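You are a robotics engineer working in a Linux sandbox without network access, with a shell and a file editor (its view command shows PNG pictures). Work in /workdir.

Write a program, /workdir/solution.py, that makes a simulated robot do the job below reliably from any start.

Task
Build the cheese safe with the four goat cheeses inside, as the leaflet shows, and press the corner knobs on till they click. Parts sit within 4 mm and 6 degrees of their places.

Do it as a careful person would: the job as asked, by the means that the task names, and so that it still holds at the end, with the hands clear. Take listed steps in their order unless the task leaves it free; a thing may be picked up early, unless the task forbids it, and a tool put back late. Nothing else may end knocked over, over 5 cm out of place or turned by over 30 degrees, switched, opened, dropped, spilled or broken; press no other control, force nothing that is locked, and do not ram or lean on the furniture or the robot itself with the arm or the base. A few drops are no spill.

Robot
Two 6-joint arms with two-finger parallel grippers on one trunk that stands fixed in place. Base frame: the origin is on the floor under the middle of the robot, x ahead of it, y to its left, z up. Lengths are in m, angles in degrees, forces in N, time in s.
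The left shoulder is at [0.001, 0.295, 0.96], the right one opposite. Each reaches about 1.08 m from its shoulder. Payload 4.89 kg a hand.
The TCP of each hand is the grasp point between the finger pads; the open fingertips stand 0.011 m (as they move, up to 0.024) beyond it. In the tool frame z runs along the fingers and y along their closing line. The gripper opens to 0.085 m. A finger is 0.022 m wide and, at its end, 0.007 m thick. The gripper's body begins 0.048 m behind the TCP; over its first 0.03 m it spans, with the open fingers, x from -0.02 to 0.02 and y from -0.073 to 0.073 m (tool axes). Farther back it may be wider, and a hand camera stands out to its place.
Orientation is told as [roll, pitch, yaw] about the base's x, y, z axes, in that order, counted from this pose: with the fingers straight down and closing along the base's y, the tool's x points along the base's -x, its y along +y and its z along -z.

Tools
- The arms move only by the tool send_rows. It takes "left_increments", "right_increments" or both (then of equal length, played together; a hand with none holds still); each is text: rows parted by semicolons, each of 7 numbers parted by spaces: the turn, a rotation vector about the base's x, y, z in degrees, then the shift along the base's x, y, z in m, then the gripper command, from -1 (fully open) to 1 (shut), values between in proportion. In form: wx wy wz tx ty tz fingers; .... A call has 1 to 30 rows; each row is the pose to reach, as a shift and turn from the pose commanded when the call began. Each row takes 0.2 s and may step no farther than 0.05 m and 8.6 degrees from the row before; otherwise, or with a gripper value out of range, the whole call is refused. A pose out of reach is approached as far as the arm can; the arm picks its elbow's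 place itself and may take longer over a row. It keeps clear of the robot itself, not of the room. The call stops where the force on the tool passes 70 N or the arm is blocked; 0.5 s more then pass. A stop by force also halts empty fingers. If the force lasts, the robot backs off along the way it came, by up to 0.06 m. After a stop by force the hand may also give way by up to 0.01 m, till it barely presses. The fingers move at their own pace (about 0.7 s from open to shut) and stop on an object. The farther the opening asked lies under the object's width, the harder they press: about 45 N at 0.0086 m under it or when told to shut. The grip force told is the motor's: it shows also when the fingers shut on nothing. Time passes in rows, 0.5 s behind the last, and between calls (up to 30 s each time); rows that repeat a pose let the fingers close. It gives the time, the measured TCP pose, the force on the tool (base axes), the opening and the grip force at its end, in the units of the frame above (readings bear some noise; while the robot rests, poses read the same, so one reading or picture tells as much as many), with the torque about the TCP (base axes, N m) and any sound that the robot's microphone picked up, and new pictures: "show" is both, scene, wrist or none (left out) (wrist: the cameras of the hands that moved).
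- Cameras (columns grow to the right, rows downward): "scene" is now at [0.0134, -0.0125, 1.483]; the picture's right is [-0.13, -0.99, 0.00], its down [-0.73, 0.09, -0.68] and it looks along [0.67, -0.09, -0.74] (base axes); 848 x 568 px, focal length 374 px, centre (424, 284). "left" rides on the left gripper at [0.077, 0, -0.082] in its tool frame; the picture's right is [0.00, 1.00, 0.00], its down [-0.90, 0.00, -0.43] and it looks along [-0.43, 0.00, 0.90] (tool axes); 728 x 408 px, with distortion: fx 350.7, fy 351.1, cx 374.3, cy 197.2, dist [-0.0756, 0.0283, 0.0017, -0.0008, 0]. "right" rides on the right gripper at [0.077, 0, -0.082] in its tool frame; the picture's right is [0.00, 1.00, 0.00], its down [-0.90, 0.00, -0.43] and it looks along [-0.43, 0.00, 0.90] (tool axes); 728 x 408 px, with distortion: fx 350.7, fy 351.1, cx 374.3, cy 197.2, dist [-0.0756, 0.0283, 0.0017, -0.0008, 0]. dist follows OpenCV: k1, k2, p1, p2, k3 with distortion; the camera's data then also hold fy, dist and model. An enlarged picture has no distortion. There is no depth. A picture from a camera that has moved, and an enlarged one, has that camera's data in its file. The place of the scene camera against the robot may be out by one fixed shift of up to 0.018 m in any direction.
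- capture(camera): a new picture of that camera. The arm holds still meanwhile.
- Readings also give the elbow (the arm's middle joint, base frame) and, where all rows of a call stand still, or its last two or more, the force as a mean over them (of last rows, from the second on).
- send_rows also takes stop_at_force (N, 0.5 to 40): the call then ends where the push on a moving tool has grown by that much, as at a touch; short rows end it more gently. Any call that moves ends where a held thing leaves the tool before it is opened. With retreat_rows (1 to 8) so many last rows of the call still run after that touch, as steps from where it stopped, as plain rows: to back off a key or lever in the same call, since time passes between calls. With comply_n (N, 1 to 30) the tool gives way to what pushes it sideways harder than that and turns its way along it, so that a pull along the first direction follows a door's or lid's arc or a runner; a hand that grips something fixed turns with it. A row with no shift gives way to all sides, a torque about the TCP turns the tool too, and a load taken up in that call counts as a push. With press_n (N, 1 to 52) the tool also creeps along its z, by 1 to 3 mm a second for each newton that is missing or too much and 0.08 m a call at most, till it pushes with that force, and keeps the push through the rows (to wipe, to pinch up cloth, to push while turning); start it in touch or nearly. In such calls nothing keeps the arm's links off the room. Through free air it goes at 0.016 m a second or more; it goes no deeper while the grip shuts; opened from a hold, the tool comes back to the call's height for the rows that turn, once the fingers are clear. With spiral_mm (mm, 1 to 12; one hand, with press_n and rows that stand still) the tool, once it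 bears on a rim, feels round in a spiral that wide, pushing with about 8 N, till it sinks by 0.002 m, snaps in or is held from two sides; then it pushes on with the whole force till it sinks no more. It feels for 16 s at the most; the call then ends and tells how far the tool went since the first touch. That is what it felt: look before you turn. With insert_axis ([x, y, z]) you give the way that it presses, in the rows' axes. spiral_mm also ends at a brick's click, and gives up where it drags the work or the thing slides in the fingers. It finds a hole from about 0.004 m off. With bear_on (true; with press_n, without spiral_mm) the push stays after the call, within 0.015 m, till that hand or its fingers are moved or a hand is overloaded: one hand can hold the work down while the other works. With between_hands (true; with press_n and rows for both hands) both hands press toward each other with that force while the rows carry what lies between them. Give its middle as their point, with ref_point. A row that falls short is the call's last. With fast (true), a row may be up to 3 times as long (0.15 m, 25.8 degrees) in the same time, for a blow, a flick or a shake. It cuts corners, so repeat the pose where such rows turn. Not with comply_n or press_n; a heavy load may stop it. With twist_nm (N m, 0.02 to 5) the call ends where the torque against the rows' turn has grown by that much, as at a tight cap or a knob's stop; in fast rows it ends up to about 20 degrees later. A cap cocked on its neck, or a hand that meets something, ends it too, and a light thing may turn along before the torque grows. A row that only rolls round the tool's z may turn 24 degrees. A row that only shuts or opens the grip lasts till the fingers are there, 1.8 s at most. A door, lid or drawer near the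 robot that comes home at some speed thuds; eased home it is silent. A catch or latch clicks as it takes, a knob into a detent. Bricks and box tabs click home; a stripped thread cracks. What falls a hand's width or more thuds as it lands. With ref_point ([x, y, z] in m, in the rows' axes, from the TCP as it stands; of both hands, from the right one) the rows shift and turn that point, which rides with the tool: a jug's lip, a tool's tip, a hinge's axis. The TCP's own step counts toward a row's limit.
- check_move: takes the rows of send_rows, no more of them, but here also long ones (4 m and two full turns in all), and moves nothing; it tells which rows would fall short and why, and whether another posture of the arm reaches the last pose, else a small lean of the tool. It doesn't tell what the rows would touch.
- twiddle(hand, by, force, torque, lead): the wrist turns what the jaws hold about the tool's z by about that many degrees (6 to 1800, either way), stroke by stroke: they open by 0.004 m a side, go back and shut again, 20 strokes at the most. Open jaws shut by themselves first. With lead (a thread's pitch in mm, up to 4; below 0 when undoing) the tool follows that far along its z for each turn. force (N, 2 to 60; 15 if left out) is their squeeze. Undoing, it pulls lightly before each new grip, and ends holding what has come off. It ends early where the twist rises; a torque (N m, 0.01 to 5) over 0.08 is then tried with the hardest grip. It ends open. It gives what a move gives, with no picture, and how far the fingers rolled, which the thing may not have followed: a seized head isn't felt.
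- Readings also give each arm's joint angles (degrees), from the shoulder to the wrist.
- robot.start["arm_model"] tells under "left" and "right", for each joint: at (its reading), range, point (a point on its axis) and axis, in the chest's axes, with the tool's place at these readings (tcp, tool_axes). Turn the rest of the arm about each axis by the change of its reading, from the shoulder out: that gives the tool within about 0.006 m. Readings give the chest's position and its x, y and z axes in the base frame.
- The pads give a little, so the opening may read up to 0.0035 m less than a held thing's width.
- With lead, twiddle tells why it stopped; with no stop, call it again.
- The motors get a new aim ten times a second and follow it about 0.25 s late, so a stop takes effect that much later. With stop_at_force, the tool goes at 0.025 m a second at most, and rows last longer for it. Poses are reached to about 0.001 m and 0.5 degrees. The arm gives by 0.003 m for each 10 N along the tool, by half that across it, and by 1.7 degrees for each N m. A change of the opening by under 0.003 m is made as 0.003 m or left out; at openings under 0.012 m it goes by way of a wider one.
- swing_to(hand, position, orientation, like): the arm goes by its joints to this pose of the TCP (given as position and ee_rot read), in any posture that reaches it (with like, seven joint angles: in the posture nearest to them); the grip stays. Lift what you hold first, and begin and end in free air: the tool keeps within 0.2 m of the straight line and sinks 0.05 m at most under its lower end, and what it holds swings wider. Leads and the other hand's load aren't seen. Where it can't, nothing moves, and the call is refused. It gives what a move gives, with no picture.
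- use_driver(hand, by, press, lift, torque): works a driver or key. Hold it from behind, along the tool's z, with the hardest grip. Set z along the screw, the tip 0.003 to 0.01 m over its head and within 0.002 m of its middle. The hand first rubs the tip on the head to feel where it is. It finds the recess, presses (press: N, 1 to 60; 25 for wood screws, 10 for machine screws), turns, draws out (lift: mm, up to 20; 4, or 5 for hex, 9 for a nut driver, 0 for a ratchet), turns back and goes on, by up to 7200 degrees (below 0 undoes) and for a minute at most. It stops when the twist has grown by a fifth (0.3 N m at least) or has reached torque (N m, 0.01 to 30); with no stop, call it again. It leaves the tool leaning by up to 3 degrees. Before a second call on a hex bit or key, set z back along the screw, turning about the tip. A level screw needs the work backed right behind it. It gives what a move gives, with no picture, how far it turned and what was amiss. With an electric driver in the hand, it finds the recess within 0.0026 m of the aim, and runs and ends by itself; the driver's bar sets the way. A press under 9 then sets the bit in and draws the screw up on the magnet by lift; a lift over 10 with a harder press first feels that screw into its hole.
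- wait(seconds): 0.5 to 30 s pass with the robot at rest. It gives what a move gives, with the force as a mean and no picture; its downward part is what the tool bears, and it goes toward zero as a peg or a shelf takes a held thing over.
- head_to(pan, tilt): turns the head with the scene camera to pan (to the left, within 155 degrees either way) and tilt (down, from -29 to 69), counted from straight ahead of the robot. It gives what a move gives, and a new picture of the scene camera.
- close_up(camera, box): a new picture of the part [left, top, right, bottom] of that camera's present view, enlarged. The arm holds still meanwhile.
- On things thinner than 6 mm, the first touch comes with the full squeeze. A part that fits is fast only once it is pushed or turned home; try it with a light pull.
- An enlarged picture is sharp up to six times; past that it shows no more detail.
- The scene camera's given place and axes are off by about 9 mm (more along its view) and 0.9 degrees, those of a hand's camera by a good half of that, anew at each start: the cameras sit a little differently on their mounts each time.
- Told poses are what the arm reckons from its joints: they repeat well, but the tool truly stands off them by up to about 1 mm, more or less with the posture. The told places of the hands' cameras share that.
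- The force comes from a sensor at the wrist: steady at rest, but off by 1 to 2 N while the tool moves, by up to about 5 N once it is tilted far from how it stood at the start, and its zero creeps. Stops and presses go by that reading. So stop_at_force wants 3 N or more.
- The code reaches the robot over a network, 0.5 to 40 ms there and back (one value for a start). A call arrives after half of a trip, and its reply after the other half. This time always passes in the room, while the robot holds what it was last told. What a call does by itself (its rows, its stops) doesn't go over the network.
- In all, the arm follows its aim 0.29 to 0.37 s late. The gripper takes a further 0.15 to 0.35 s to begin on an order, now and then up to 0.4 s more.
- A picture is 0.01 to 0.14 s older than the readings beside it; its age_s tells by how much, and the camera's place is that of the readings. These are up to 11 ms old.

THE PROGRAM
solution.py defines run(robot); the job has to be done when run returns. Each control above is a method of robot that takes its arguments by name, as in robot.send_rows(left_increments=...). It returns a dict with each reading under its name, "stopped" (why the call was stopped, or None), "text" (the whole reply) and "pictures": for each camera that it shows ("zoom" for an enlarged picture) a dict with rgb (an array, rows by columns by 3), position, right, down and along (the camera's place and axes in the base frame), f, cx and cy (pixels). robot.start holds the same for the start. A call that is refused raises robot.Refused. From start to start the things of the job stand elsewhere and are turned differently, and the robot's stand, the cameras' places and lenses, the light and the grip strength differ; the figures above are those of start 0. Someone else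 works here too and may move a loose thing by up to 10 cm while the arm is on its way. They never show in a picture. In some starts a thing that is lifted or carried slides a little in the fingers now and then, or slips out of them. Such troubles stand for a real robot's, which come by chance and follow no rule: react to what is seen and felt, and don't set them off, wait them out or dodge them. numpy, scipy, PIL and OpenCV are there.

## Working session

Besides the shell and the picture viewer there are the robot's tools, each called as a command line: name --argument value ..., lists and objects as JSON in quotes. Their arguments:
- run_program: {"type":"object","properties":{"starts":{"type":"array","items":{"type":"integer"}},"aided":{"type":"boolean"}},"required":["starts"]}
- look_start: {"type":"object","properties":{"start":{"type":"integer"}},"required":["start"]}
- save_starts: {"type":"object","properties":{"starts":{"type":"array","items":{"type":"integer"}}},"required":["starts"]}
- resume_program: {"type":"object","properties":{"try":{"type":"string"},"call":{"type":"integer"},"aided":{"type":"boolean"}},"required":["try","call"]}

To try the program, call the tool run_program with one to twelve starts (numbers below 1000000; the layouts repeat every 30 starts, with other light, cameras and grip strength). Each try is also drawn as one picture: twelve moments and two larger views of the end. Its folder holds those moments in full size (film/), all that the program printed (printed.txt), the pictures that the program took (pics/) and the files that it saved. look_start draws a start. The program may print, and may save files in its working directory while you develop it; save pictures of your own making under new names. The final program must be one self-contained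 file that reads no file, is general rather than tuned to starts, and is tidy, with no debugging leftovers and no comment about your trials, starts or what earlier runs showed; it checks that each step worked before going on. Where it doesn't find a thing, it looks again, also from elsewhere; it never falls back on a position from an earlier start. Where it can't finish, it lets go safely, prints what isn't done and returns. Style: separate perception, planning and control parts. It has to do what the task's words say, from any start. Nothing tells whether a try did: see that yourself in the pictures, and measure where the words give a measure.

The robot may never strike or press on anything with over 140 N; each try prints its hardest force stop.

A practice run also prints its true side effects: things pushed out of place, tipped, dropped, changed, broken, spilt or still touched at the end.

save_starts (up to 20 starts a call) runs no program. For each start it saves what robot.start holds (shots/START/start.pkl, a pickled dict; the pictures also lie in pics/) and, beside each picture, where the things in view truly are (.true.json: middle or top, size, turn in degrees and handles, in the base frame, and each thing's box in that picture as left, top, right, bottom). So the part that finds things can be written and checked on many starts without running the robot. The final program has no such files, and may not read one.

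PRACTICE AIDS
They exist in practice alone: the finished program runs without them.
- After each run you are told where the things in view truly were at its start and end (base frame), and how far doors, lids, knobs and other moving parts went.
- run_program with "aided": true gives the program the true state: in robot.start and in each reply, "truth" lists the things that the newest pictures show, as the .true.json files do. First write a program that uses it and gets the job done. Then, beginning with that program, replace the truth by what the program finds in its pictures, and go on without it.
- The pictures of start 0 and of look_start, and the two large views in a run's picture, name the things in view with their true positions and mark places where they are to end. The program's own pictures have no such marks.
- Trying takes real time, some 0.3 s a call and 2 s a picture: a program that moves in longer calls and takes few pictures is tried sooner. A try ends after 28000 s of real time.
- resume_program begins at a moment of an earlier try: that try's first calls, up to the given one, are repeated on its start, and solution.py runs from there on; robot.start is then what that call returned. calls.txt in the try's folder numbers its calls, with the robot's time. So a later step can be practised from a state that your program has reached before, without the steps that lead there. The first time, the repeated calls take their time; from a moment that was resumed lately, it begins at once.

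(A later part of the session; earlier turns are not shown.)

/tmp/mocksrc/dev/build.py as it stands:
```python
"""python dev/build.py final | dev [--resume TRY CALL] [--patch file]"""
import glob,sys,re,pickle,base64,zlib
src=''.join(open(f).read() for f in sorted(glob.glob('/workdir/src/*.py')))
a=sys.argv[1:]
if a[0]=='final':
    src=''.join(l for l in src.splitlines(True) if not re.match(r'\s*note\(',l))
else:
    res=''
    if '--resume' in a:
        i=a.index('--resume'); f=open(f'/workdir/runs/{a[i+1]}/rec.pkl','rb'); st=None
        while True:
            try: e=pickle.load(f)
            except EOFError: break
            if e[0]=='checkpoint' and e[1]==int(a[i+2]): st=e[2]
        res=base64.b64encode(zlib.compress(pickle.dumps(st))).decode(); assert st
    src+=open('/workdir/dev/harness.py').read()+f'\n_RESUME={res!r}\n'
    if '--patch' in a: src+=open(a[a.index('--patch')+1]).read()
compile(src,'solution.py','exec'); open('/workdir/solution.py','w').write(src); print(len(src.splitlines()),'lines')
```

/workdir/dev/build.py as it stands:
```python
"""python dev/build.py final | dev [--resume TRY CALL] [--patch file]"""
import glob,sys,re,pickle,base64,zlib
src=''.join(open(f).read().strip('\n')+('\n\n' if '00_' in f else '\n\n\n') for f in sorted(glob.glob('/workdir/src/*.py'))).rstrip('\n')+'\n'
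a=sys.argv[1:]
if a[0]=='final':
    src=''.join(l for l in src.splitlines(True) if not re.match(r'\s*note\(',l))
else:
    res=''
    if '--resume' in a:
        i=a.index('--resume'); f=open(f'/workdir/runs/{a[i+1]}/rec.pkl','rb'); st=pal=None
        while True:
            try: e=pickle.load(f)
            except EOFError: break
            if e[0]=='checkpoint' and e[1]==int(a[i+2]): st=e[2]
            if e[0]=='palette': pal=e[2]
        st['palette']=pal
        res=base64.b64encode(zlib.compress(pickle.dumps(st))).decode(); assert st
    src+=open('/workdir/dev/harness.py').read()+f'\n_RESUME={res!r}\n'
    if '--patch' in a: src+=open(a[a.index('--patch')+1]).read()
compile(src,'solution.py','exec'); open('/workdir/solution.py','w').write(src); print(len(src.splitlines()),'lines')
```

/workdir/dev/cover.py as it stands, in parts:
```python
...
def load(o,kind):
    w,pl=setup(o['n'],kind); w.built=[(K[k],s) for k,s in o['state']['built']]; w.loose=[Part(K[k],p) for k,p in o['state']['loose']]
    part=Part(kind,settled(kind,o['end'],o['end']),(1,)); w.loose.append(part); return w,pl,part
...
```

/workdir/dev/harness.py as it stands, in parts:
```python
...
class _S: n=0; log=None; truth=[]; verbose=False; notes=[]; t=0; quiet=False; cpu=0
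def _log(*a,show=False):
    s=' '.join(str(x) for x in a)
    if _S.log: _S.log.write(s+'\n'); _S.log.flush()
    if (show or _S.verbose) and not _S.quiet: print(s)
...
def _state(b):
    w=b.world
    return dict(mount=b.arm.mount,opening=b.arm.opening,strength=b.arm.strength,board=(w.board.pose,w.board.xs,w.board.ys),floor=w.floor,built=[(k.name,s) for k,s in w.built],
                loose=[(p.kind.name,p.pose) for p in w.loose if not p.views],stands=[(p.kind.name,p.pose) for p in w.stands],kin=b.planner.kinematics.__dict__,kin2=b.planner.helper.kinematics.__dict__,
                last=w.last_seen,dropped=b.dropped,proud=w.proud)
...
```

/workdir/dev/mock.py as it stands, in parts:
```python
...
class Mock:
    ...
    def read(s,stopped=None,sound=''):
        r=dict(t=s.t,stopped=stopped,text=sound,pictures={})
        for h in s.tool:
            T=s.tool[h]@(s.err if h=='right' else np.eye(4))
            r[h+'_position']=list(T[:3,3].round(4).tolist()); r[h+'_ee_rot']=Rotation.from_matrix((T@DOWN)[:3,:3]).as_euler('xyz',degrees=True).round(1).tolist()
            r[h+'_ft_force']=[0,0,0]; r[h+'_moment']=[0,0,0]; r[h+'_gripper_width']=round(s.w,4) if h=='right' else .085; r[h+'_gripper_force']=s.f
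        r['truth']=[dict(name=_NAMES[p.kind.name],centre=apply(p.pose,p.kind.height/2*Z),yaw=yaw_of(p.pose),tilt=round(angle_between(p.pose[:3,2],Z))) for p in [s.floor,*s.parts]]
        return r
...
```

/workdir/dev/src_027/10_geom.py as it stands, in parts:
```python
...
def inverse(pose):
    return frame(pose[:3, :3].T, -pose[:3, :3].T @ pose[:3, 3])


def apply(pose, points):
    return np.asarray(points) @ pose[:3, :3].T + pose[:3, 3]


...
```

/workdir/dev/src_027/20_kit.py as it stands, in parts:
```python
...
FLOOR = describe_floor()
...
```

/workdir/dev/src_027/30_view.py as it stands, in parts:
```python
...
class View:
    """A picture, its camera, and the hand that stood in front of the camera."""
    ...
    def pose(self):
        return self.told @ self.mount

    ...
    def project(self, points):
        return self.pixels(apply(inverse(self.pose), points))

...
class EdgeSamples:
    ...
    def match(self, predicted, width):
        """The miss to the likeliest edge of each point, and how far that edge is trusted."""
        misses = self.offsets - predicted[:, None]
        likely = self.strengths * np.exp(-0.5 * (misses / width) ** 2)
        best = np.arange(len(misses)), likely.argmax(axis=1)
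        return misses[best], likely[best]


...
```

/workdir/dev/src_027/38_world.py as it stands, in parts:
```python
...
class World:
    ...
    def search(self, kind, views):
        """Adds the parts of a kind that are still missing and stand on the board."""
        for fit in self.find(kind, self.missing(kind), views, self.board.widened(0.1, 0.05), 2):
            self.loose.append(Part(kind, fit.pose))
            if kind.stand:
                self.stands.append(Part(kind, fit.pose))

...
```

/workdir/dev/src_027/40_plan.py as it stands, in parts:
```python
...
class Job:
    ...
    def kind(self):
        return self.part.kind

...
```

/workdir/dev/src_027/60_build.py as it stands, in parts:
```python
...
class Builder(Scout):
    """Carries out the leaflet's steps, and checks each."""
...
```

View /tmp/o1.png

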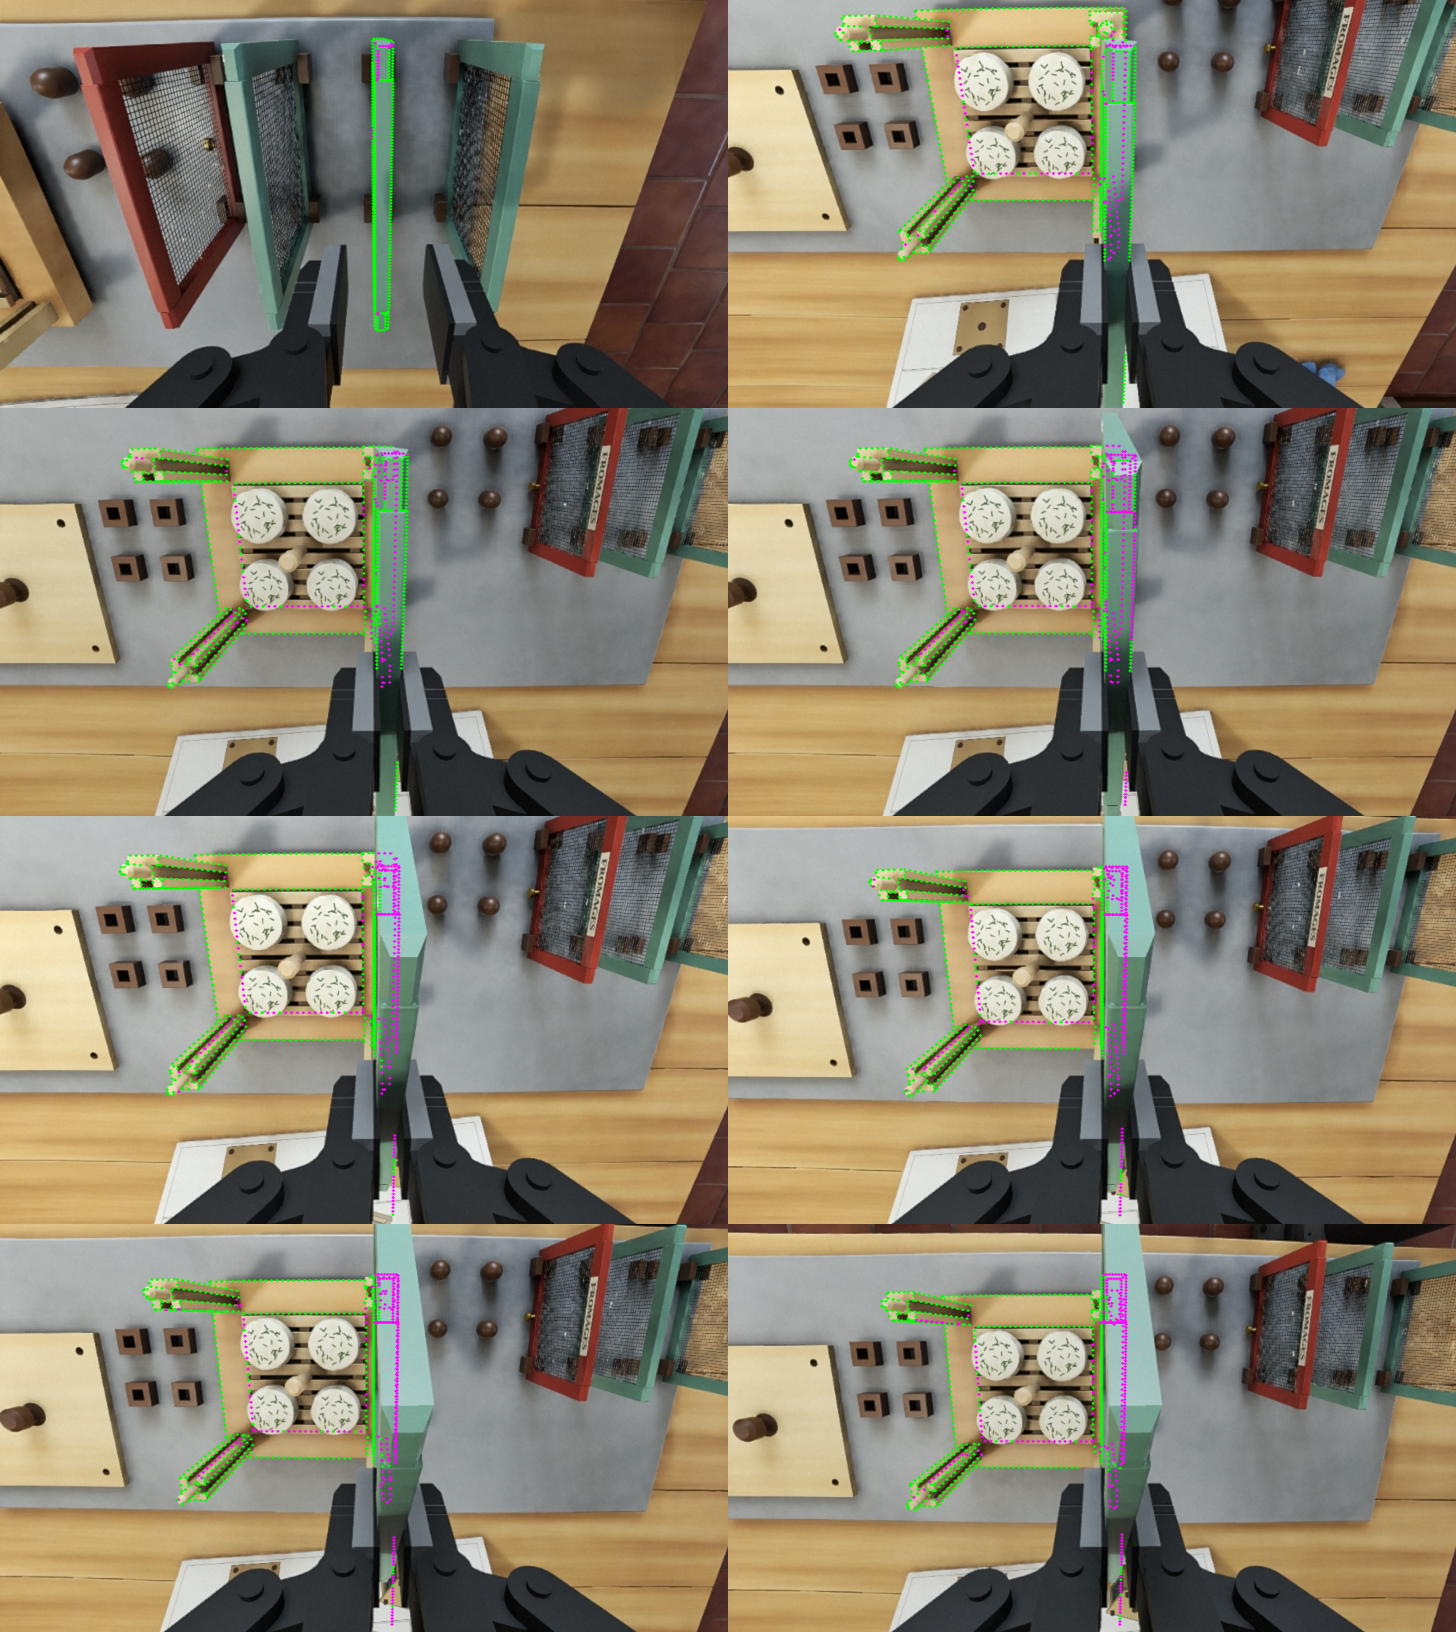

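```bash
cd /workdir; python - <<'EOF'
import glob,re,collections
tot=collections.Counter()
for f in sorted(glob.glob('runs/0[12]*/log.txt')):
    L=open(f).read().split('\n')
    for i,l in enumerate(L):
        m=re.match(r' held (\w+ ?\w*) q ([\d.]+)/(\d+) vs grip \((\S+) (\S+) (\S+) mm; (\S+) (\S+) (\S+)\)(.*)',l)
        if not m: continue
        k=m[1]; v=[float(x) for x in m.groups()[3:9]]; tot[k]+=1
        tilt=re.search(r'tilt (\d+)',m[10]); er=re.search(r'err\((\S+) (\S+) (\S+);',m[10])
        big=max(abs(v[0]),abs(v[2]))>2.2 or abs(v[4])>1.5 or (er and abs(float(er[3]))>2.2)
        nxt=[x.strip() for x in L[i+1:i+9] if 'gap ' in x or 'pressed' in x][:3]
        if 'panel' in k and (big or any(float(x.split()[-1])>0.002 for x in nxt)) and f[5:8]>='012': print(f[5:17],i,l[6:150],nxt)
print(tot)
EOF
```

```text
012_start323 256 gauze panel q 0.91/736 vs grip (0.4 0.4 -1.0 mm; 0.0 -0.2 -0.1) err(-0.1 0.8 5.1; yaw 0.1 tilt 0) ['gap gauze panel (0, 0) 0.005', 'pressed gauze panel 0.0049']
012_start323 264 gauze panel q 0.87/735 vs grip (-0.4 -0.1 -0.9 mm; -0.0 0.1 0.0) err(-0.3 0.1 3.7; yaw 0.2 tilt 1) ['gap gauze panel (0, 0) 0.0041', 'pressed gauze panel 0.0039']
012_start323 272 gauze panel q 0.88/731 vs grip (0.2 0.2 -0.7 mm; 0.1 -0.3 -0.0) err(-0.7 0.5 3.2; yaw 0.1 tilt 0) ['gap gauze panel (0, 0) 0.0033', 'pressed gauze panel 0.0032']
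012_start325 514 front panel q 0.96/965 vs grip (-0.1 0.5 -11.6 mm; 0.1 0.2 0.1) err(0.4 5.9 -0.1; yaw 0.1 tilt 0) ['gap front panel (0, 0) 0.0011']
012_start332 327 front panel q 0.87/866 vs grip (0.1 -0.0 -0.5 mm; 0.0 -0.2 0.0) err(0.0 5.4 3.8; yaw 0.4 tilt 0) ['gap front panel (0, 0) 0.0032', 'pressed front panel 0.003']
012_start332 335 front panel q 0.93/862 vs grip (-0.6 -0.1 -1.1 mm; 0.0 0.3 -0.1) err(-0.3 5.1 3.3; yaw 0.4 tilt 0) ['gap front panel (0, 0) 0.0019', 'pressed front panel 0.0017']
013_start335 361 gauze panel q 0.93/1208 vs grip (0.1 0.3 0.1 mm; -0.1 0.1 0.0) err(0.7 -0.1 0.7; yaw -0.4 tilt 0) ['gap gauze panel (0, 0) 0.0041', 'pressed gauze panel 0.0041']
013_start335 369 gauze panel q 0.90/1200 vs grip (-0.0 0.5 -0.4 mm; 0.1 -0.3 0.1) err(0.3 -0.1 3.9; yaw -0.3 tilt 0) ['gap gauze panel (0, 0) 0.004', 'pressed gauze panel 0.004']
013_start335 377 gauze panel q 0.92/1203 vs grip (0.1 0.0 -0.2 mm; 0.0 -0.0 0.0) err(0.5 0.1 2.7; yaw -0.3 tilt 0) ['gap gauze panel (0, 0) 0.0038', 'pressed gauze panel 0.0038']
013_start335 385 gauze panel q 0.91/1206 vs grip (-0.0 -0.1 -0.3 mm; -0.0 0.0 -0.0) err(0.5 0.2 3.2; yaw -0.3 tilt 0) ['gap gauze panel (0, 0) 0.0034', 'pressed gauze panel 0.0033']
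013_start338 371 gauze panel q 0.85/782 vs grip (11.9 -0.4 -3.1 mm; -0.0 -5.8 0.0) err(2.5 -0.3 -1.4; yaw 0.2 tilt 4) ['gap gauze panel (0, 0) -0.0016']
020_start349 530 gauze panel q 0.77/399 vs grip (-4.5 0.0 -6.7 mm; -0.0 2.9 -0.3) err(-8.4 0.8 -4.2; yaw 0.9 tilt 167) []
020_start349 556 gauze panel q 0.96/693 vs grip (0.3 0.1 -0.2 mm; -0.0 -0.0 -0.1) err(0.0 -0.1 2.7; yaw -0.1 tilt 180) ['gap gauze panel (0, 0) 0.0006']
020_start349 708 front panel q 0.93/848 vs grip (-0.1 -0.2 -4.4 mm; -0.1 -0.4 -0.1) err(-0.3 5.8 2.7; yaw -0.1 tilt 1) []
022_start356 501 gauze panel q 0.90/508 vs grip (8.0 -0.1 -5.4 mm; 0.0 -6.0 -0.2) err(1.2 -0.3 0.5; yaw 179.8 tilt 163) []
022_start358 670 gauze panel q 0.91/1474 vs grip (6.1 0.5 -6.1 mm; 0.1 -5.7 -0.3) err(1.3 -0.9 -0.3; yaw -179.9 tilt 25) []
022_start358 781 gauze panel q 0.88/1277 vs grip (0.6 1.2 -7.4 mm; 0.5 0.1 -0.1) err(1.2 1.2 -9.4; yaw -179.3 tilt 160) []
024_start360 651 gauze panel q 0.93/742 vs grip (0.4 -0.2 -11.5 mm; 0.1 -0.2 0.2) err(-0.1 -0.0 -0.2; yaw 0.1 tilt 1) ['gap gauze panel (0, 0) 0.1146']
024_start360 655 gauze panel q 0.93/741 vs grip (0.6 0.2 0.4 mm; 0.1 -0.2 0.0) err(0.2 -0.3 0.3; yaw 0.1 tilt 1) ['gap gauze panel (0, 0) 0.1146']
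024_start360 662 gauze panel q 0.95/678 vs grip (-12.0 0.0 1.2 mm; 0.0 6.0 -0.0) err(-0.5 -0.8 0.2; yaw 0.1 tilt 6) ['gap gauze panel (0, 0) 0.1136']
024_start360 666 gauze panel q 0.95/679 vs grip (0.2 -0.0 0.4 mm; -0.0 -0.0 0.0) err(-0.6 -0.3 1.3; yaw 0.1 tilt 0) ['gap gauze panel (0, 0) 0.1136', 'gap gauze panel (1.5, 0) 0.1104', 'pressed gauze panel 0.0798']
024_start360 677 gauze panel q 0.80/676 vs grip (2.0 0.2 -0.1 mm; 0.0 0.0 -0.4) err(10.2 -0.1 -5.4; yaw -0.1 tilt 11) ['gap gauze panel (0, 0) 0.1099', 'pressed gauze panel -0.0029']
024_start360 769 gauze panel q 1.00/633 vs grip (6.4 -0.2 -2.6 mm; -0.1 1.3 -0.0) err(-1.2 -0.7 4.0; yaw 179.7 tilt 24) []
024_start360 773 gauze panel q 1.00/634 vs grip (-0.0 -0.2 -0.8 mm; -0.0 0.4 -0.0) err(-0.2 -0.4 3.0; yaw 179.8 tilt 24) []
024_start360 1081 gauze panel q 0.93/701 vs grip (-0.2 -0.2 -0.3 mm; -0.0 -0.1 0.1) err(-0.9 -0.1 0.4; yaw -179.7 tilt 0) ['gap gauze panel (0, 0) 0.1133']
024_start360 1088 gauze panel q 0.82/829 vs grip (11.7 0.2 1.5 mm; 0.1 -6.5 0.0) err(-0.6 0.4 0.7; yaw 179.9 tilt 7) ['gap gauze panel (0, 0) 0.1124']
024_start360 1092 gauze panel q 0.92/819 vs grip (0.5 -0.0 0.3 mm; 0.0 -0.5 0.0) err(-0.3 -0.0 0.3; yaw 179.9 tilt 1) ['gap gauze panel (0, 0) 0.1124', 'pressed gauze panel 0.0774']
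024_start360 1100 gauze panel q 0.23/760 vs grip (-8.4 -0.6 0.3 mm; -0.1 0.0 -0.5) err(-28.0 -0.9 -9.7; yaw 179.4 tilt 27) ['gap gauze panel (0, 0) 0.0956']
024_start360 1104 gauze panel q 0.24/756 vs grip (-8.6 -0.4 0.4 mm; -0.1 0.1 -0.6) err(-28.0 -1.2 -10.4; yaw 179.9 tilt 27) ['gap gauze panel (0, 0) 0.0956', 'pressed gauze panel 0.0089']
024_start360 1112 gauze panel q 0.05/814 vs grip (0.1 0.7 0.1 mm; -0.0 -0.1 0.8) err(-34.2 1.1 -28.8; yaw -178.7 tilt 54) ['gap gauze panel (0, 0) 0.0007']
024_start360 1117 gauze panel q 0.09/910 vs grip (0.3 -1.0 0.1 mm; 0.0 -0.1 -0.9) err(-33.9 -2.1 -28.5; yaw 179.8 tilt 54) ['gap gauze panel (0, 0) 0.0007']
024_start360 1150 gauze panel q 0.90/693 vs grip (-0.1 0.2 -0.1 mm; 0.0 0.3 0.1) err(1.3 -0.5 0.0; yaw 0.3 tilt 1) ['gap gauze panel (0, 0) 0.1143']
024_start360 1157 gauze panel q 0.90/824 vs grip (-11.5 0.1 0.7 mm; 0.0 6.2 0.0) err(0.3 0.5 -0.9; yaw -0.1 tilt 6) ['gap gauze panel (0, 0) 0.1141']
024_start360 1161 gauze panel q 0.89/813 vs grip (0.2 -0.0 0.1 mm; -0.0 -0.1 0.0) err(0.9 0.6 0.1; yaw -0.1 tilt 0) ['gap gauze panel (0, 0) 0.1141', 'gap gauze panel (1.5, 0) 0.1108', 'pressed gauze panel 0.0774']
024_start360 1172 gauze panel q 0.17/809 vs grip (-0.1 0.3 0.1 mm; 0.0 0.0 -0.6) err(20.3 0.7 -10.9; yaw -0.6 tilt 27) ['gap gauze panel (0, 0) 0.0715']
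024_start360 1176 gauze panel q 0.19/807 vs grip (-0.5 0.3 -0.0 mm; 0.1 0.1 -0.6) err(20.6 1.0 -10.8; yaw -0.3 tilt 26) ['gap gauze panel (0, 0) 0.0715', 'pressed gauze panel 0.0486']
024_start360 1184 gauze panel q 0.11/894 vs grip (-0.2 1.0 0.1 mm; -0.0 0.1 -0.8) err(31.9 1.2 -26.3; yaw -0.5 tilt 48) []
024_start360 1257 gauze panel q 0.95/725 vs grip (-0.3 0.1 -0.0 mm; 0.0 0.2 0.1) err(0.6 0.5 1.3; yaw 179.7 tilt 0) ['gap gauze panel (0, 0) 0.0116', 'pressed gauze panel 0.0104']
024_start360 1265 gauze panel q 0.86/745 vs grip (-1.0 0.0 0.2 mm; -0.0 0.3 0.1) err(0.6 0.6 -0.8; yaw 179.7 tilt 0) ['gap gauze panel (0, 0) 0.0101', 'pressed gauze panel 0.0093']
024_start360 1273 gauze panel q 0.86/761 vs grip (-1.4 0.0 0.5 mm; 0.0 0.7 0.0) err(0.6 0.8 -2.1; yaw 179.7 tilt 0) ['gap gauze panel (0, 0) 0.009', 'pressed gauze panel 0.0079']
024_start360 1281 gauze panel q 0.88/773 vs grip (-1.1 -0.0 0.6 mm; -0.0 0.7 0.0) err(0.7 -0.1 -2.4; yaw -179.7 tilt 0) ['gap gauze panel (0, 0) 0.0078', 'pressed gauze panel 0.0073']
024_start360 1291 gauze panel q 0.86/775 vs grip (-1.3 -0.0 0.7 mm; -0.0 0.5 -0.1) err(1.1 0.4 -2.3; yaw 179.7 tilt 0) ['gap gauze panel (0, 0) -0.004']
024_start360 1355 gauze panel q 0.96/689 vs grip (-0.3 0.1 -0.3 mm; -0.0 -0.0 0.2) err(-0.1 0.3 0.5; yaw -179.6 tilt 179) ['gap gauze panel (0, 0) 0.0999', 'pressed gauze panel 0.053']
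024_start360 1363 gauze panel q 0.16/689 vs grip (0.1 0.5 0.1 mm; 0.0 0.1 -0.7) err(24.7 0.8 -14.9; yaw 179.6 tilt 147) ['gap gauze panel (0, 0) 0.0117']
024_start360 1368 gauze panel q 0.17/689 vs grip (0.1 0.4 0.1 mm; 0.0 0.1 -0.6) err(24.5 0.8 -14.8; yaw 179.2 tilt 147) ['gap gauze panel (0, 0) 0.0117', 'gap gauze panel (1.5, 0) 0.0112', 'gap gauze panel (-1.5, 0) 0.0112']
024_start360 1414 gauze panel q 0.95/719 vs grip (-0.1 0.1 0.1 mm; -0.0 0.2 0.1) err(0.5 0.6 0.7; yaw -179.8 tilt 0) ['gap gauze panel (0, 0) 0.1058', 'pressed gauze panel 0.1033']
024_start360 1422 gauze panel q 0.87/818 vs grip (-11.8 -0.1 1.2 mm; -0.0 6.2 -0.0) err(0.5 0.2 -3.5; yaw 179.6 tilt 5) ['gap gauze panel (0, 0) 0.1139']
024_start360 1426 gauze panel q 0.86/817 vs grip (-0.5 -0.1 0.3 mm; -0.0 0.1 -0.0) err(-0.1 -0.5 -3.2; yaw 179.6 tilt 1) ['gap gauze panel (0, 0) 0.1139', 'gap gauze panel (1.5, 0) 0.1015', 'pressed gauze panel 0.0992']
024_start360 1437 gauze panel q 0.73/883 vs grip (-11.0 -0.1 1.9 mm; -0.0 6.3 -0.0) err(1.4 0.4 -4.1; yaw -179.9 tilt 5) ['gap gauze panel (0, 0) 0.1135']
024_start360 1441 gauze panel q 0.76/885 vs grip (0.0 0.1 0.3 mm; 0.0 -0.1 -0.0) err(1.5 -0.2 -3.5; yaw -180.0 tilt 1) ['gap gauze panel (0, 0) 0.1135', 'gap gauze panel (1.7, 1.7) 0.1013', 'pressed gauze panel 0.0988']
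024_start360 1452 gauze panel q 0.56/866 vs grip (-13.7 -0.0 1.4 mm; -0.2 6.4 0.1) err(0.0 0.1 -7.2; yaw 179.7 tilt 5) ['gap gauze panel (0, 0) 0.0765', 'pressed gauze panel 0.0403']
024_start360 1462 gauze panel q 0.08/902 vs grip (-0.2 0.9 0.1 mm; 0.0 0.1 -0.9) err(31.3 1.3 -27.2; yaw 178.6 tilt 41) ['gap gauze panel (0, 0) 0.0012']
024_start360 1749 front panel q 0.94/855 vs grip (0.3 -0.1 -4.1 mm; 0.1 -0.1 0.2) err(-0.1 5.2 0.9; yaw -0.2 tilt 0) ['gap front panel (0, 0) 0.0011']
024_start361 597 gauze panel q 0.96/742 vs grip (0.2 -0.2 -7.1 mm; -0.0 -0.2 -0.1) err(0.2 -0.2 0.0; yaw -0.2 tilt 1) ['gap gauze panel (0, 0) -0.0']
024_start361 677 front panel q 0.94/542 vs grip (1.5 0.2 -11.1 mm; 0.0 -2.8 0.0) err(0.2 5.4 -14.7; yaw -179.8 tilt 172) []
024_start361 681 front panel q 0.96/550 vs grip (-0.2 0.1 0.7 mm; 0.0 0.4 -0.0) err(0.5 5.8 -14.4; yaw -179.8 tilt 172) []
025_start394 417 gauze panel q 0.88/789 vs grip (0.6 0.3 -7.8 mm; 0.1 -0.2 -0.0)  ['gap gauze panel (0, 0) -0.0026']
025_start395 362 gauze panel q 0.90/762 vs grip (1.5 -0.0 -7.1 mm; 0.1 -0.9 0.0)  ['gap gauze panel (0, 0) 0.0001']
025_start400 425 gauze panel q 0.80/709 vs grip (-0.5 0.6 -12.1 mm; 0.1 0.1 0.0)  ['gap gauze panel (0, 0) -0.0003']
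025_start400 457 front panel q 0.87/859 vs grip (-0.4 0.5 -4.6 mm; 0.1 0.2 0.0)  ['gap front panel (0, 0) -0.0']
025_start405 313 gauze panel q 0.95/801 vs grip (-0.6 -0.0 -4.5 mm; -0.0 0.4 -0.1)  ['gap gauze panel (0, 0) 0.0003']
026_start411 514 gauze panel q 0.64/857 vs grip (-7.3 2.6 0.2 mm; -0.0 -0.3 0.7)  []
026_start411 518 gauze panel q 0.85/863 vs grip (7.3 0.6 0.4 mm; -0.0 0.3 -0.7)  []
026_start413 375 gauze panel q 0.92/718 vs grip (0.8 -0.1 -1.4 mm; 0.0 -0.6 0.0)  ['gap gauze panel (0, 0) 0.0051', 'pressed gauze panel 0.0051']
026_start413 383 gauze panel q 0.90/742 vs grip (0.2 -0.2 -1.2 mm; 0.0 0.0 -0.1)  ['gap gauze panel (0, 0) 0.004', 'pressed gauze panel 0.004']
026_start413 391 gauze panel q 0.91/742 vs grip (0.1 0.0 -0.8 mm; 0.0 0.0 -0.0)  ['gap gauze panel (0, 0) 0.003', 'pressed gauze panel 0.003']
026_start413 399 gauze panel q 0.91/737 vs grip (-0.0 -0.0 -0.8 mm; 0.0 0.1 0.0)  ['gap gauze panel (0, 0) 0.0022', 'pressed gauze panel 0.0022']
026_start417 424 front panel q 0.92/832 vs grip (-0.1 -0.0 -4.9 mm; 0.1 -0.1 0.0)  ['gap front panel (0, 0) 0.0004']
Counter({'post': 318, 'cheese': 314, 'knob': 257, 'gauze panel': 225, 'rack': 71, 'front panel': 65, 'roof': 61})
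```

```bash
cd /workdir; cat > /tmp/patch.py <<'EOF'

_cg=Builder.check_grip
def _cg2(self,job,view):
    _cg(self,job,view)
    if job.kind.stand:
        head=View(self.robot.start['pictures']['scene'])
        pts=np.vstack([apply(self.world.floor,FLOOR.body.corners),apply(self.arm.pose@inverse(job.grip),job.kind.body.corners)])
        px=head.project(pts); lo,hi=px.min(0)-25,px.max(0)+25
        r=self.robot.close_up(camera='scene',box=[int(v) for v in (*lo,*hi)])
        z=r['pictures']['zoom']; _log('ZOOM',_S.n,job.kind.name,job.slot,lo,hi,z['rgb'].shape,{k:v for k,v in z.items() if k!='rgb'})
        _pk.dump(('checkpoint',_S.n+1000,{**_state(self),'grip':job.grip,'kind':job.kind.name,'part':job.part.pose}),_S.rec)
Builder.check_grip=_cg2
class _Done(BaseException): pass
_pick=Builder.pick
def _pick2(self,kind):
    if len(self.world.built)>=13: raise _Done
    return _pick(self,kind)
Builder.pick=_pick2
EOF
python dev/build.py dev --patch /tmp/patch.py; python - <<'EOF'
import pickle,numpy as np
for s in range(30):
    try: st=pickle.load(open(f'/workdir/shots/{s}/start.pkl','rb'))
    except Exception as e: print(s,e); continue
    p=st['pictures']['scene']; print(s,np.round(p['position'],3),np.round(p['along'],2),p['f'],p['rgb'].shape,p.get('dist'),st['head pan, tilt'] if 'head pan, tilt' in st else '')
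EOF
```

```text
2947 lines
0 [ 0.013 -0.012  1.483] [ 0.67 -0.08 -0.74] 373.5 (568, 848, 3) None [-7.2, 47.4]
1 [ 0.012 -0.021  1.483] [ 0.66 -0.14 -0.73] 391.2 (568, 848, 3) None [-12.0, 47.2]
2 [ 0.012 -0.023  1.484] [ 0.67 -0.16 -0.73] 400.3 (568, 848, 3) None [-13.3, 46.8]
3 [ 0.022 -0.004  1.496] [ 0.76 -0.03 -0.65] 396.6 (568, 848, 3) None [-1.9, 40.4]
4 [ 0.012 -0.026  1.484] [ 0.66 -0.18 -0.73] 386.9 (568, 848, 3) None [-15.1, 46.7]
5 [ 0.013 -0.012  1.483] [ 0.67 -0.08 -0.74] 329.3 (568, 848, 3) None [-7.0, 47.5]
6 [ 0.012 -0.025  1.485] [ 0.67 -0.17 -0.73] 357.0 (568, 848, 3) None [-14.1, 46.5]
7 [ 0.012 -0.023  1.484] [ 0.67 -0.16 -0.73] 416.3 (568, 848, 3) None [-13.2, 46.8]
8 [ 0.012 -0.023  1.484] [ 0.67 -0.16 -0.73] 430.8 (568, 848, 3) None [-13.3, 46.7]
9 [ 0.012 -0.024  1.484] [ 0.66 -0.16 -0.73] 366.9 (568, 848, 3) None [-13.9, 46.8]
10 [ 0.013 -0.013  1.483] [ 0.67 -0.09 -0.74] 401.8 (568, 848, 3) None [-7.3, 47.7]
11 [ 0.012 -0.021  1.484] [ 0.67 -0.14 -0.73] 430.8 (568, 848, 3) None [-12.0, 47.0]
12 [ 0.013 -0.015  1.482] [ 0.66 -0.1  -0.74] 369.1 (568, 848, 3) None [-8.5, 47.8]
13 [ 0.013 -0.022  1.484] [ 0.67 -0.15 -0.73] 353.7 (568, 848, 3) None [-12.4, 46.7]
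14 [ 0.012 -0.024  1.484] [ 0.67 -0.16 -0.73] 404.0 (568, 848, 3) None [-13.8, 46.5]
15 [ 0.011 -0.025  1.483] [ 0.66 -0.17 -0.73] 322.5 (568, 848, 3) None [-14.5, 47.1]
16 [ 0.013 -0.015  1.483] [ 0.67 -0.1  -0.74] 342.5 (568, 848, 3) None [-8.6, 47.4]
17 [ 0.012 -0.024  1.485] [ 0.67 -0.17 -0.72] 317.8 (568, 848, 3) None [-14.0, 46.3]
18 [ 0.012 -0.024  1.484] [ 0.66 -0.16 -0.73] 401.9 (568, 848, 3) None [-13.5, 46.9]
19 [ 0.012 -0.019  1.483] [ 0.66 -0.13 -0.74] 422.4 (568, 848, 3) None [-11.1, 47.6]
20 [ 0.011 -0.027  1.484] [ 0.66 -0.18 -0.73] 341.0 (568, 848, 3) None [-15.4, 47.0]
21 [ 0.013 -0.016  1.483] [ 0.67 -0.1  -0.74] 432.4 (568, 848, 3) None [-9.0, 47.7]
22 [ 0.012 -0.026  1.484] [ 0.66 -0.18 -0.73] 426.4 (568, 848, 3) None [-14.8, 46.9]
23 [ 0.012 -0.02   1.483] [ 0.66 -0.14 -0.73] 338.1 (568, 848, 3) None [-11.8, 47.2]
24 [ 0.013 -0.019  1.484] [ 0.67 -0.13 -0.73] 377.2 (568, 848, 3) None [-11.0, 46.9]
25 [ 0.013 -0.015  1.483] [ 0.67 -0.1  -0.73] 391.4 (568, 848, 3) None [-8.4, 47.2]
26 [ 0.013 -0.012  1.482] [ 0.67 -0.08 -0.74] 414.9 (568, 848, 3) None [-7.2, 47.8]
27 [ 0.012 -0.011  1.481] [ 0.66 -0.08 -0.75] 361.1 (568, 848, 3) None [-6.6, 48.6]
28 [ 0.013 -0.018  1.484] [ 0.67 -0.12 -0.73] 326.4 (568, 848, 3) None [-10.1, 47.0]
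29 [ 0.012 -0.023  1.484] [ 0.67 -0.15 -0.73] 385.8 (568, 848, 3) None [-13.0, 46.6]
```

run_program --starts '[427,401,411,413,338]' --aided true

```text
start 427: the program ran to its end; ended at 326 s after 152 calls; force stops 0; side effects: none; picture: runs/029_start427/film.png
truly, at the start (base frame, m): cheese safe floor middle [0.805, -0.268, 0.757], turned -44.0 degrees; drying rack middle [0.664, 0.016, 0.776], turned -44.0 degrees; goat cheese middle [0.84, -0.448, 0.753], turned -44.0 degrees; goat cheese middle [0.897, -0.504, 0.753], turned -44.0 degrees; goat cheese middle [0.954, -0.56, 0.753], turned -44.0 degrees; goat cheese middle [1.011, -0.616, 0.753], turned -44.0 degrees; grooved post middle [0.885, -0.395, 0.82], turned -44.0 degrees; grooved post middle [0.924, -0.433, 0.82], turned -44.0 degrees; grooved post middle [0.927, -0.352, 0.82], turned -44.0 degrees; grooved post middle [0.966, -0.39, 0.82], turned -44.0 degrees; gauze panel middle [0.463, -0.021, 0.801], turned 46.0 degrees; gauze panel middle [0.503, -0.06, 0.801], turned 46.0 degrees; gauze panel middle [0.543, -0.099, 0.801], turned 46.0 degrees; front panel middle [0.587, -0.142, 0.801], turned 46.0 degrees; safe roof middle [1.084, -0.47, 0.762], turned -44.0 degrees; corner knob middle [0.59, -0.21, 0.753], turned -44.0 degrees
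truly, at the end (base frame, m): cheese safe floor middle [0.805, -0.268, 0.757], turned -44.0 degrees; drying rack middle [0.806, -0.268, 0.806], turned -44.0 degrees; goat cheese middle [0.806, -0.316, 0.794], turned -46.0 degrees; goat cheese middle [0.804, -0.222, 0.794], turned -40.0 degrees; goat cheese middle [0.851, -0.268, 0.794], turned -44.0 degrees; goat cheese middle [0.758, -0.269, 0.794], turned -44.0 degrees; grooved post middle [0.912, -0.267, 0.831], turned 136.0 degrees; grooved post middle [0.699, -0.27, 0.831], turned -44.0 degrees; grooved post middle [0.807, -0.375, 0.831], turned 45.0 degrees; grooved post middle [0.804, -0.162, 0.831], turned -134.0 degrees; gauze panel middle [0.752, -0.216, 0.831], turned 46.0 degrees; gauze panel middle [0.858, -0.214, 0.831], turned 136.0 degrees; gauze panel middle [0.859, -0.321, 0.831], turned 46.0 degrees; front panel middle [0.75, -0.326, 0.831], turned -44.0 degrees; safe roof middle [1.084, -0.47, 0.762], turned -44.0 degrees; corner knob middle [0.59, -0.21, 0.753], turned -44.0 degrees
mount (-4.8 1.5 8.8 mm; 0.4 0.5 0.2) q 0.88 floor [ 0.8056 -0.2678  0.7424] err(0.6 -0.3 0.4; yaw 89.7 tilt 0)
found {'rack': 1, 'chees': 4, 'post': 4, 'gauze': 3, 'front': 1, 'roof': 1, 'knob': 4}
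practice stop _Done
end: calls 152 t 325.9 cpu 64

start 401: the program ran to its end; ended at 315 s after 146 calls; force stops 0; side effects: none; picture: runs/029_start401/film.png
truly, at the start (base frame, m): cheese safe floor middle [0.803, -0.259, 0.757], turned -44.0 degrees; drying rack middle [0.66, 0.025, 0.776], turned -44.0 degrees; goat cheese middle [0.838, -0.439, 0.753], turned -44.0 degrees; goat cheese middle [0.896, -0.494, 0.753], turned -44.0 degrees; goat cheese middle [0.954, -0.55, 0.753], turned -44.0 degrees; goat cheese middle [1.011, -0.605, 0.753], turned -44.0 degrees; grooved post middle [0.883, -0.385, 0.82], turned -44.0 degrees; grooved post middle [0.923, -0.423, 0.82], turned -44.0 degrees; grooved post middle [0.925, -0.342, 0.82], turned -44.0 degrees; grooved post middle [0.964, -0.38, 0.82], turned -44.0 degrees; gauze panel middle [0.459, -0.014, 0.801], turned 46.0 degrees; gauze panel middle [0.499, -0.053, 0.801], turned 46.0 degrees; gauze panel middle [0.54, -0.092, 0.801], turned 46.0 degrees; front panel middle [0.584, -0.134, 0.801], turned 46.0 degrees; safe roof middle [1.083, -0.459, 0.762], turned -44.0 degrees; corner knob middle [0.588, -0.202, 0.753], turned -44.0 degrees
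truly, at the end (base frame, m): cheese safe floor middle [0.803, -0.259, 0.757], turned -44.0 degrees; drying rack middle [0.804, -0.259, 0.806], turned -44.0 degrees; goat cheese middle [0.804, -0.306, 0.794], turned -45.0 degrees; goat cheese middle [0.803, -0.213, 0.794], turned -44.0 degrees; goat cheese middle [0.85, -0.258, 0.794], turned -44.0 degrees; goat cheese middle [0.757, -0.26, 0.794], turned -44.0 degrees; grooved post middle [0.909, -0.257, 0.831], turned 136.0 degrees; grooved post middle [0.697, -0.261, 0.831], turned -44.0 degrees; grooved post middle [0.805, -0.365, 0.831], turned 46.0 degrees; grooved post middle [0.801, -0.153, 0.831], turned -134.0 degrees; gauze panel middle [0.855, -0.206, 0.831], turned -44.0 degrees; gauze panel middle [0.749, -0.207, 0.831], turned 46.0 degrees; gauze panel middle [0.857, -0.311, 0.831], turned 46.0 degrees; front panel middle [0.748, -0.317, 0.831], turned -44.0 degrees; safe roof middle [1.083, -0.459, 0.762], turned -44.0 degrees; corner knob middle [0.588, -0.202, 0.753], turned -44.0 degrees
mount (-0.7 -2.9 -6.0 mm; 0.1 -0.2 -0.5) q 0.88 floor [ 0.8028 -0.261   0.742 ] err(-1.5 -1.2 -0.0; yaw 89.9 tilt 0)
found {'rack': 1, 'chees': 4, 'post': 4, 'gauze': 3, 'front': 1, 'roof': 1, 'knob': 4}
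practice stop _Done
end: calls 146 t 315.0 cpu 61

start 411: the program ran to its end; ended at 294 s after 145 calls; force stops 0; side effects: none; picture: runs/029_start411/film.png
truly, at the start (base frame, m): cheese safe floor middle [0.792, -0.261, 0.757], turned -45.0 degrees; drying rack middle [0.657, 0.027, 0.776], turned -45.0 degrees; goat cheese middle [0.823, -0.441, 0.753], turned -45.0 degrees; goat cheese middle [0.879, -0.498, 0.753], turned -45.0 degrees; goat cheese middle [0.935, -0.555, 0.753], turned -45.0 degrees; goat cheese middle [0.991, -0.612, 0.753], turned -45.0 degrees; grooved post middle [0.869, -0.389, 0.82], turned -45.0 degrees; grooved post middle [0.907, -0.428, 0.82], turned -45.0 degrees; grooved post middle [0.912, -0.347, 0.82], turned -45.0 degrees; grooved post middle [0.95, -0.386, 0.82], turned -45.0 degrees; gauze panel middle [0.455, -0.006, 0.801], turned 45.0 degrees; gauze panel middle [0.494, -0.046, 0.801], turned 45.0 degrees; gauze panel middle [0.534, -0.086, 0.801], turned 45.0 degrees; front panel middle [0.576, -0.129, 0.801], turned 45.0 degrees; safe roof middle [1.066, -0.468, 0.762], turned -45.0 degrees; corner knob middle [0.579, -0.197, 0.753], turned -45.0 degrees
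truly, at the end (base frame, m): cheese safe floor middle [0.792, -0.261, 0.757], turned -45.0 degrees; drying rack middle [0.792, -0.261, 0.806], turned -45.0 degrees; goat cheese middle [0.746, -0.26, 0.794], turned -44.0 degrees; goat cheese middle [0.792, -0.307, 0.794], turned -28.0 degrees; goat cheese middle [0.792, -0.214, 0.794], turned -41.0 degrees; goat cheese middle [0.839, -0.261, 0.794], turned -45.0 degrees; grooved post middle [0.686, -0.26, 0.831], turned -46.0 degrees; grooved post middle [0.793, -0.155, 0.831], turned -135.0 degrees; grooved post middle [0.898, -0.262, 0.831], turned 134.0 degrees; grooved post middle [0.791, -0.367, 0.831], turned 45.0 degrees; gauze panel middle [0.846, -0.208, 0.831], turned -45.0 degrees; gauze panel middle [0.74, -0.207, 0.831], turned 45.0 degrees; gauze panel middle [0.845, -0.314, 0.831], turned 45.0 degrees; front panel middle [0.735, -0.318, 0.831], turned -45.0 degrees; safe roof middle [1.066, -0.468, 0.762], turned -45.0 degrees; corner knob middle [0.579, -0.197, 0.753], turned -45.0 degrees
mount (-3.3 1.1 -0.8 mm; 0.2 0.3 -0.1) q 0.85 floor [ 0.7912 -0.2603  0.742 ] err(-0.0 1.0 -0.0; yaw 89.6 tilt 0)
found {'rack': 1, 'chees': 4, 'post': 4, 'gauze': 3, 'front': 1, 'roof': 1, 'knob': 4}
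practice stop _Done
end: calls 145 t 294.0 cpu 52

start 413: the program ran to its end; ended at 313 s after 146 calls; force stops 0; side effects: none; picture: runs/029_start413/film.png
truly, at the start (base frame, m): cheese safe floor middle [0.811, -0.278, 0.757], turned -45.0 degrees; drying rack middle [0.672, 0.008, 0.776], turned -45.0 degrees; goat cheese middle [0.843, -0.459, 0.753], turned -45.0 degrees; goat cheese middle [0.9, -0.515, 0.753], turned -45.0 degrees; goat cheese middle [0.957, -0.572, 0.753], turned -45.0 degrees; goat cheese middle [1.013, -0.628, 0.753], turned -45.0 degrees; grooved post middle [0.889, -0.406, 0.82], turned -45.0 degrees; grooved post middle [0.928, -0.444, 0.82], turned -45.0 degrees; grooved post middle [0.931, -0.363, 0.82], turned -45.0 degrees; grooved post middle [0.97, -0.402, 0.82], turned -45.0 degrees; gauze panel middle [0.471, -0.028, 0.801], turned 45.0 degrees; gauze panel middle [0.51, -0.067, 0.801], turned 45.0 degrees; gauze panel middle [0.55, -0.107, 0.801], turned 45.0 degrees; front panel middle [0.593, -0.15, 0.801], turned 45.0 degrees; safe roof middle [1.087, -0.483, 0.762], turned -45.0 degrees; corner knob middle [0.596, -0.217, 0.753], turned -45.0 degrees
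truly, at the end (base frame, m): cheese safe floor middle [0.811, -0.278, 0.757], turned -45.0 degrees; drying rack middle [0.811, -0.278, 0.806], turned -45.0 degrees; goat cheese middle [0.81, -0.232, 0.794], turned -45.0 degrees; goat cheese middle [0.811, -0.326, 0.794], turned -28.0 degrees; goat cheese middle [0.857, -0.279, 0.794], turned -45.0 degrees; goat cheese middle [0.764, -0.278, 0.794], turned -44.0 degrees; grooved post middle [0.917, -0.278, 0.831], turned 135.0 degrees; grooved post middle [0.811, -0.173, 0.831], turned -134.0 degrees; grooved post middle [0.811, -0.385, 0.831], turned 45.0 degrees; grooved post middle [0.705, -0.279, 0.831], turned -45.0 degrees; gauze panel middle [0.758, -0.226, 0.831], turned 45.0 degrees; gauze panel middle [0.864, -0.332, 0.831], turned 45.0 degrees; gauze panel middle [0.864, -0.226, 0.831], turned 135.0 degrees; front panel middle [0.755, -0.335, 0.831], turned -45.0 degrees; safe roof middle [1.087, -0.483, 0.762], turned -45.0 degrees; corner knob middle [0.596, -0.217, 0.753], turned -45.0 degrees
mount (1.7 -0.2 3.8 mm; -0.2 0.6 0.1) q 0.88 floor [ 0.8106 -0.2781  0.7423] err(-0.4 0.2 0.3; yaw 90.2 tilt 0)
found {'rack': 1, 'chees': 4, 'post': 4, 'gauze': 3, 'front': 1, 'roof': 1, 'knob': 4}
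practice stop _Done
end: calls 146 t 313.2 cpu 57

start 338: the program ran to its end; ended at 357 s after 168 calls; force stops 0; side effects: none; picture: runs/029_start338/film.png
truly, at the start (base frame, m): cheese safe floor middle [0.817, -0.27, 0.757], turned -46.0 degrees; drying rack middle [0.684, 0.018, 0.776], turned -46.0 degrees; goat cheese middle [0.846, -0.451, 0.753], turned -46.0 degrees; goat cheese middle [0.901, -0.508, 0.753], turned -46.0 degrees; goat cheese middle [0.957, -0.566, 0.753], turned -46.0 degrees; goat cheese middle [1.013, -0.623, 0.753], turned -46.0 degrees; grooved post middle [0.893, -0.399, 0.82], turned -46.0 degrees; grooved post middle [0.931, -0.438, 0.82], turned -46.0 degrees; grooved post middle [0.936, -0.357, 0.82], turned -46.0 degrees; grooved post middle [0.974, -0.396, 0.82], turned -46.0 degrees; gauze panel middle [0.482, -0.013, 0.801], turned 44.0 degrees; gauze panel middle [0.521, -0.053, 0.801], turned 44.0 degrees; gauze panel middle [0.56, -0.093, 0.801], turned 44.0 degrees; front panel middle [0.602, -0.137, 0.801], turned 44.0 degrees; safe roof middle [1.089, -0.48, 0.762], turned -46.0 degrees; corner knob middle [0.604, -0.205, 0.753], turned -46.0 degrees
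truly, at the end (base frame, m): cheese safe floor middle [0.817, -0.27, 0.757], turned -46.0 degrees; drying rack middle [0.817, -0.269, 0.806], turned -46.0 degrees; goat cheese middle [0.817, -0.317, 0.794], turned -47.0 degrees; goat cheese middle [0.818, -0.223, 0.794], turned -46.0 degrees; goat cheese middle [0.863, -0.271, 0.794], turned -46.0 degrees; goat cheese middle [0.771, -0.27, 0.794], turned -30.0 degrees; grooved post middle [0.923, -0.272, 0.831], turned 134.0 degrees; grooved post middle [0.819, -0.164, 0.831], turned -136.0 degrees; grooved post middle [0.711, -0.268, 0.831], turned -46.0 degrees; grooved post middle [0.815, -0.376, 0.831], turned 44.0 degrees; gauze panel middle [0.871, -0.218, 0.831], turned -46.0 degrees; gauze panel middle [0.765, -0.216, 0.831], turned 44.0 degrees; gauze panel middle [0.869, -0.324, 0.831], turned 44.0 degrees; front panel middle [0.759, -0.326, 0.831], turned -46.0 degrees; safe roof middle [1.089, -0.48, 0.762], turned -46.0 degrees; corner knob middle [0.604, -0.205, 0.753], turned -46.0 degrees
mount (-2.8 3.3 -2.7 mm; -0.6 -0.1 0.1) q 0.86 floor [ 0.8165 -0.2705  0.7421] err(-0.7 -0.0 0.1; yaw 90.0 tilt 0)
found {'rack': 1, 'chees': 4, 'post': 4, 'gauze': 3, 'front': 1, 'roof': 1, 'knob': 4}
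Trying again: the gauze panel has slipped out of the fingers.
practice stop _Done
end: calls 168 t 356.8 cpu 67
```

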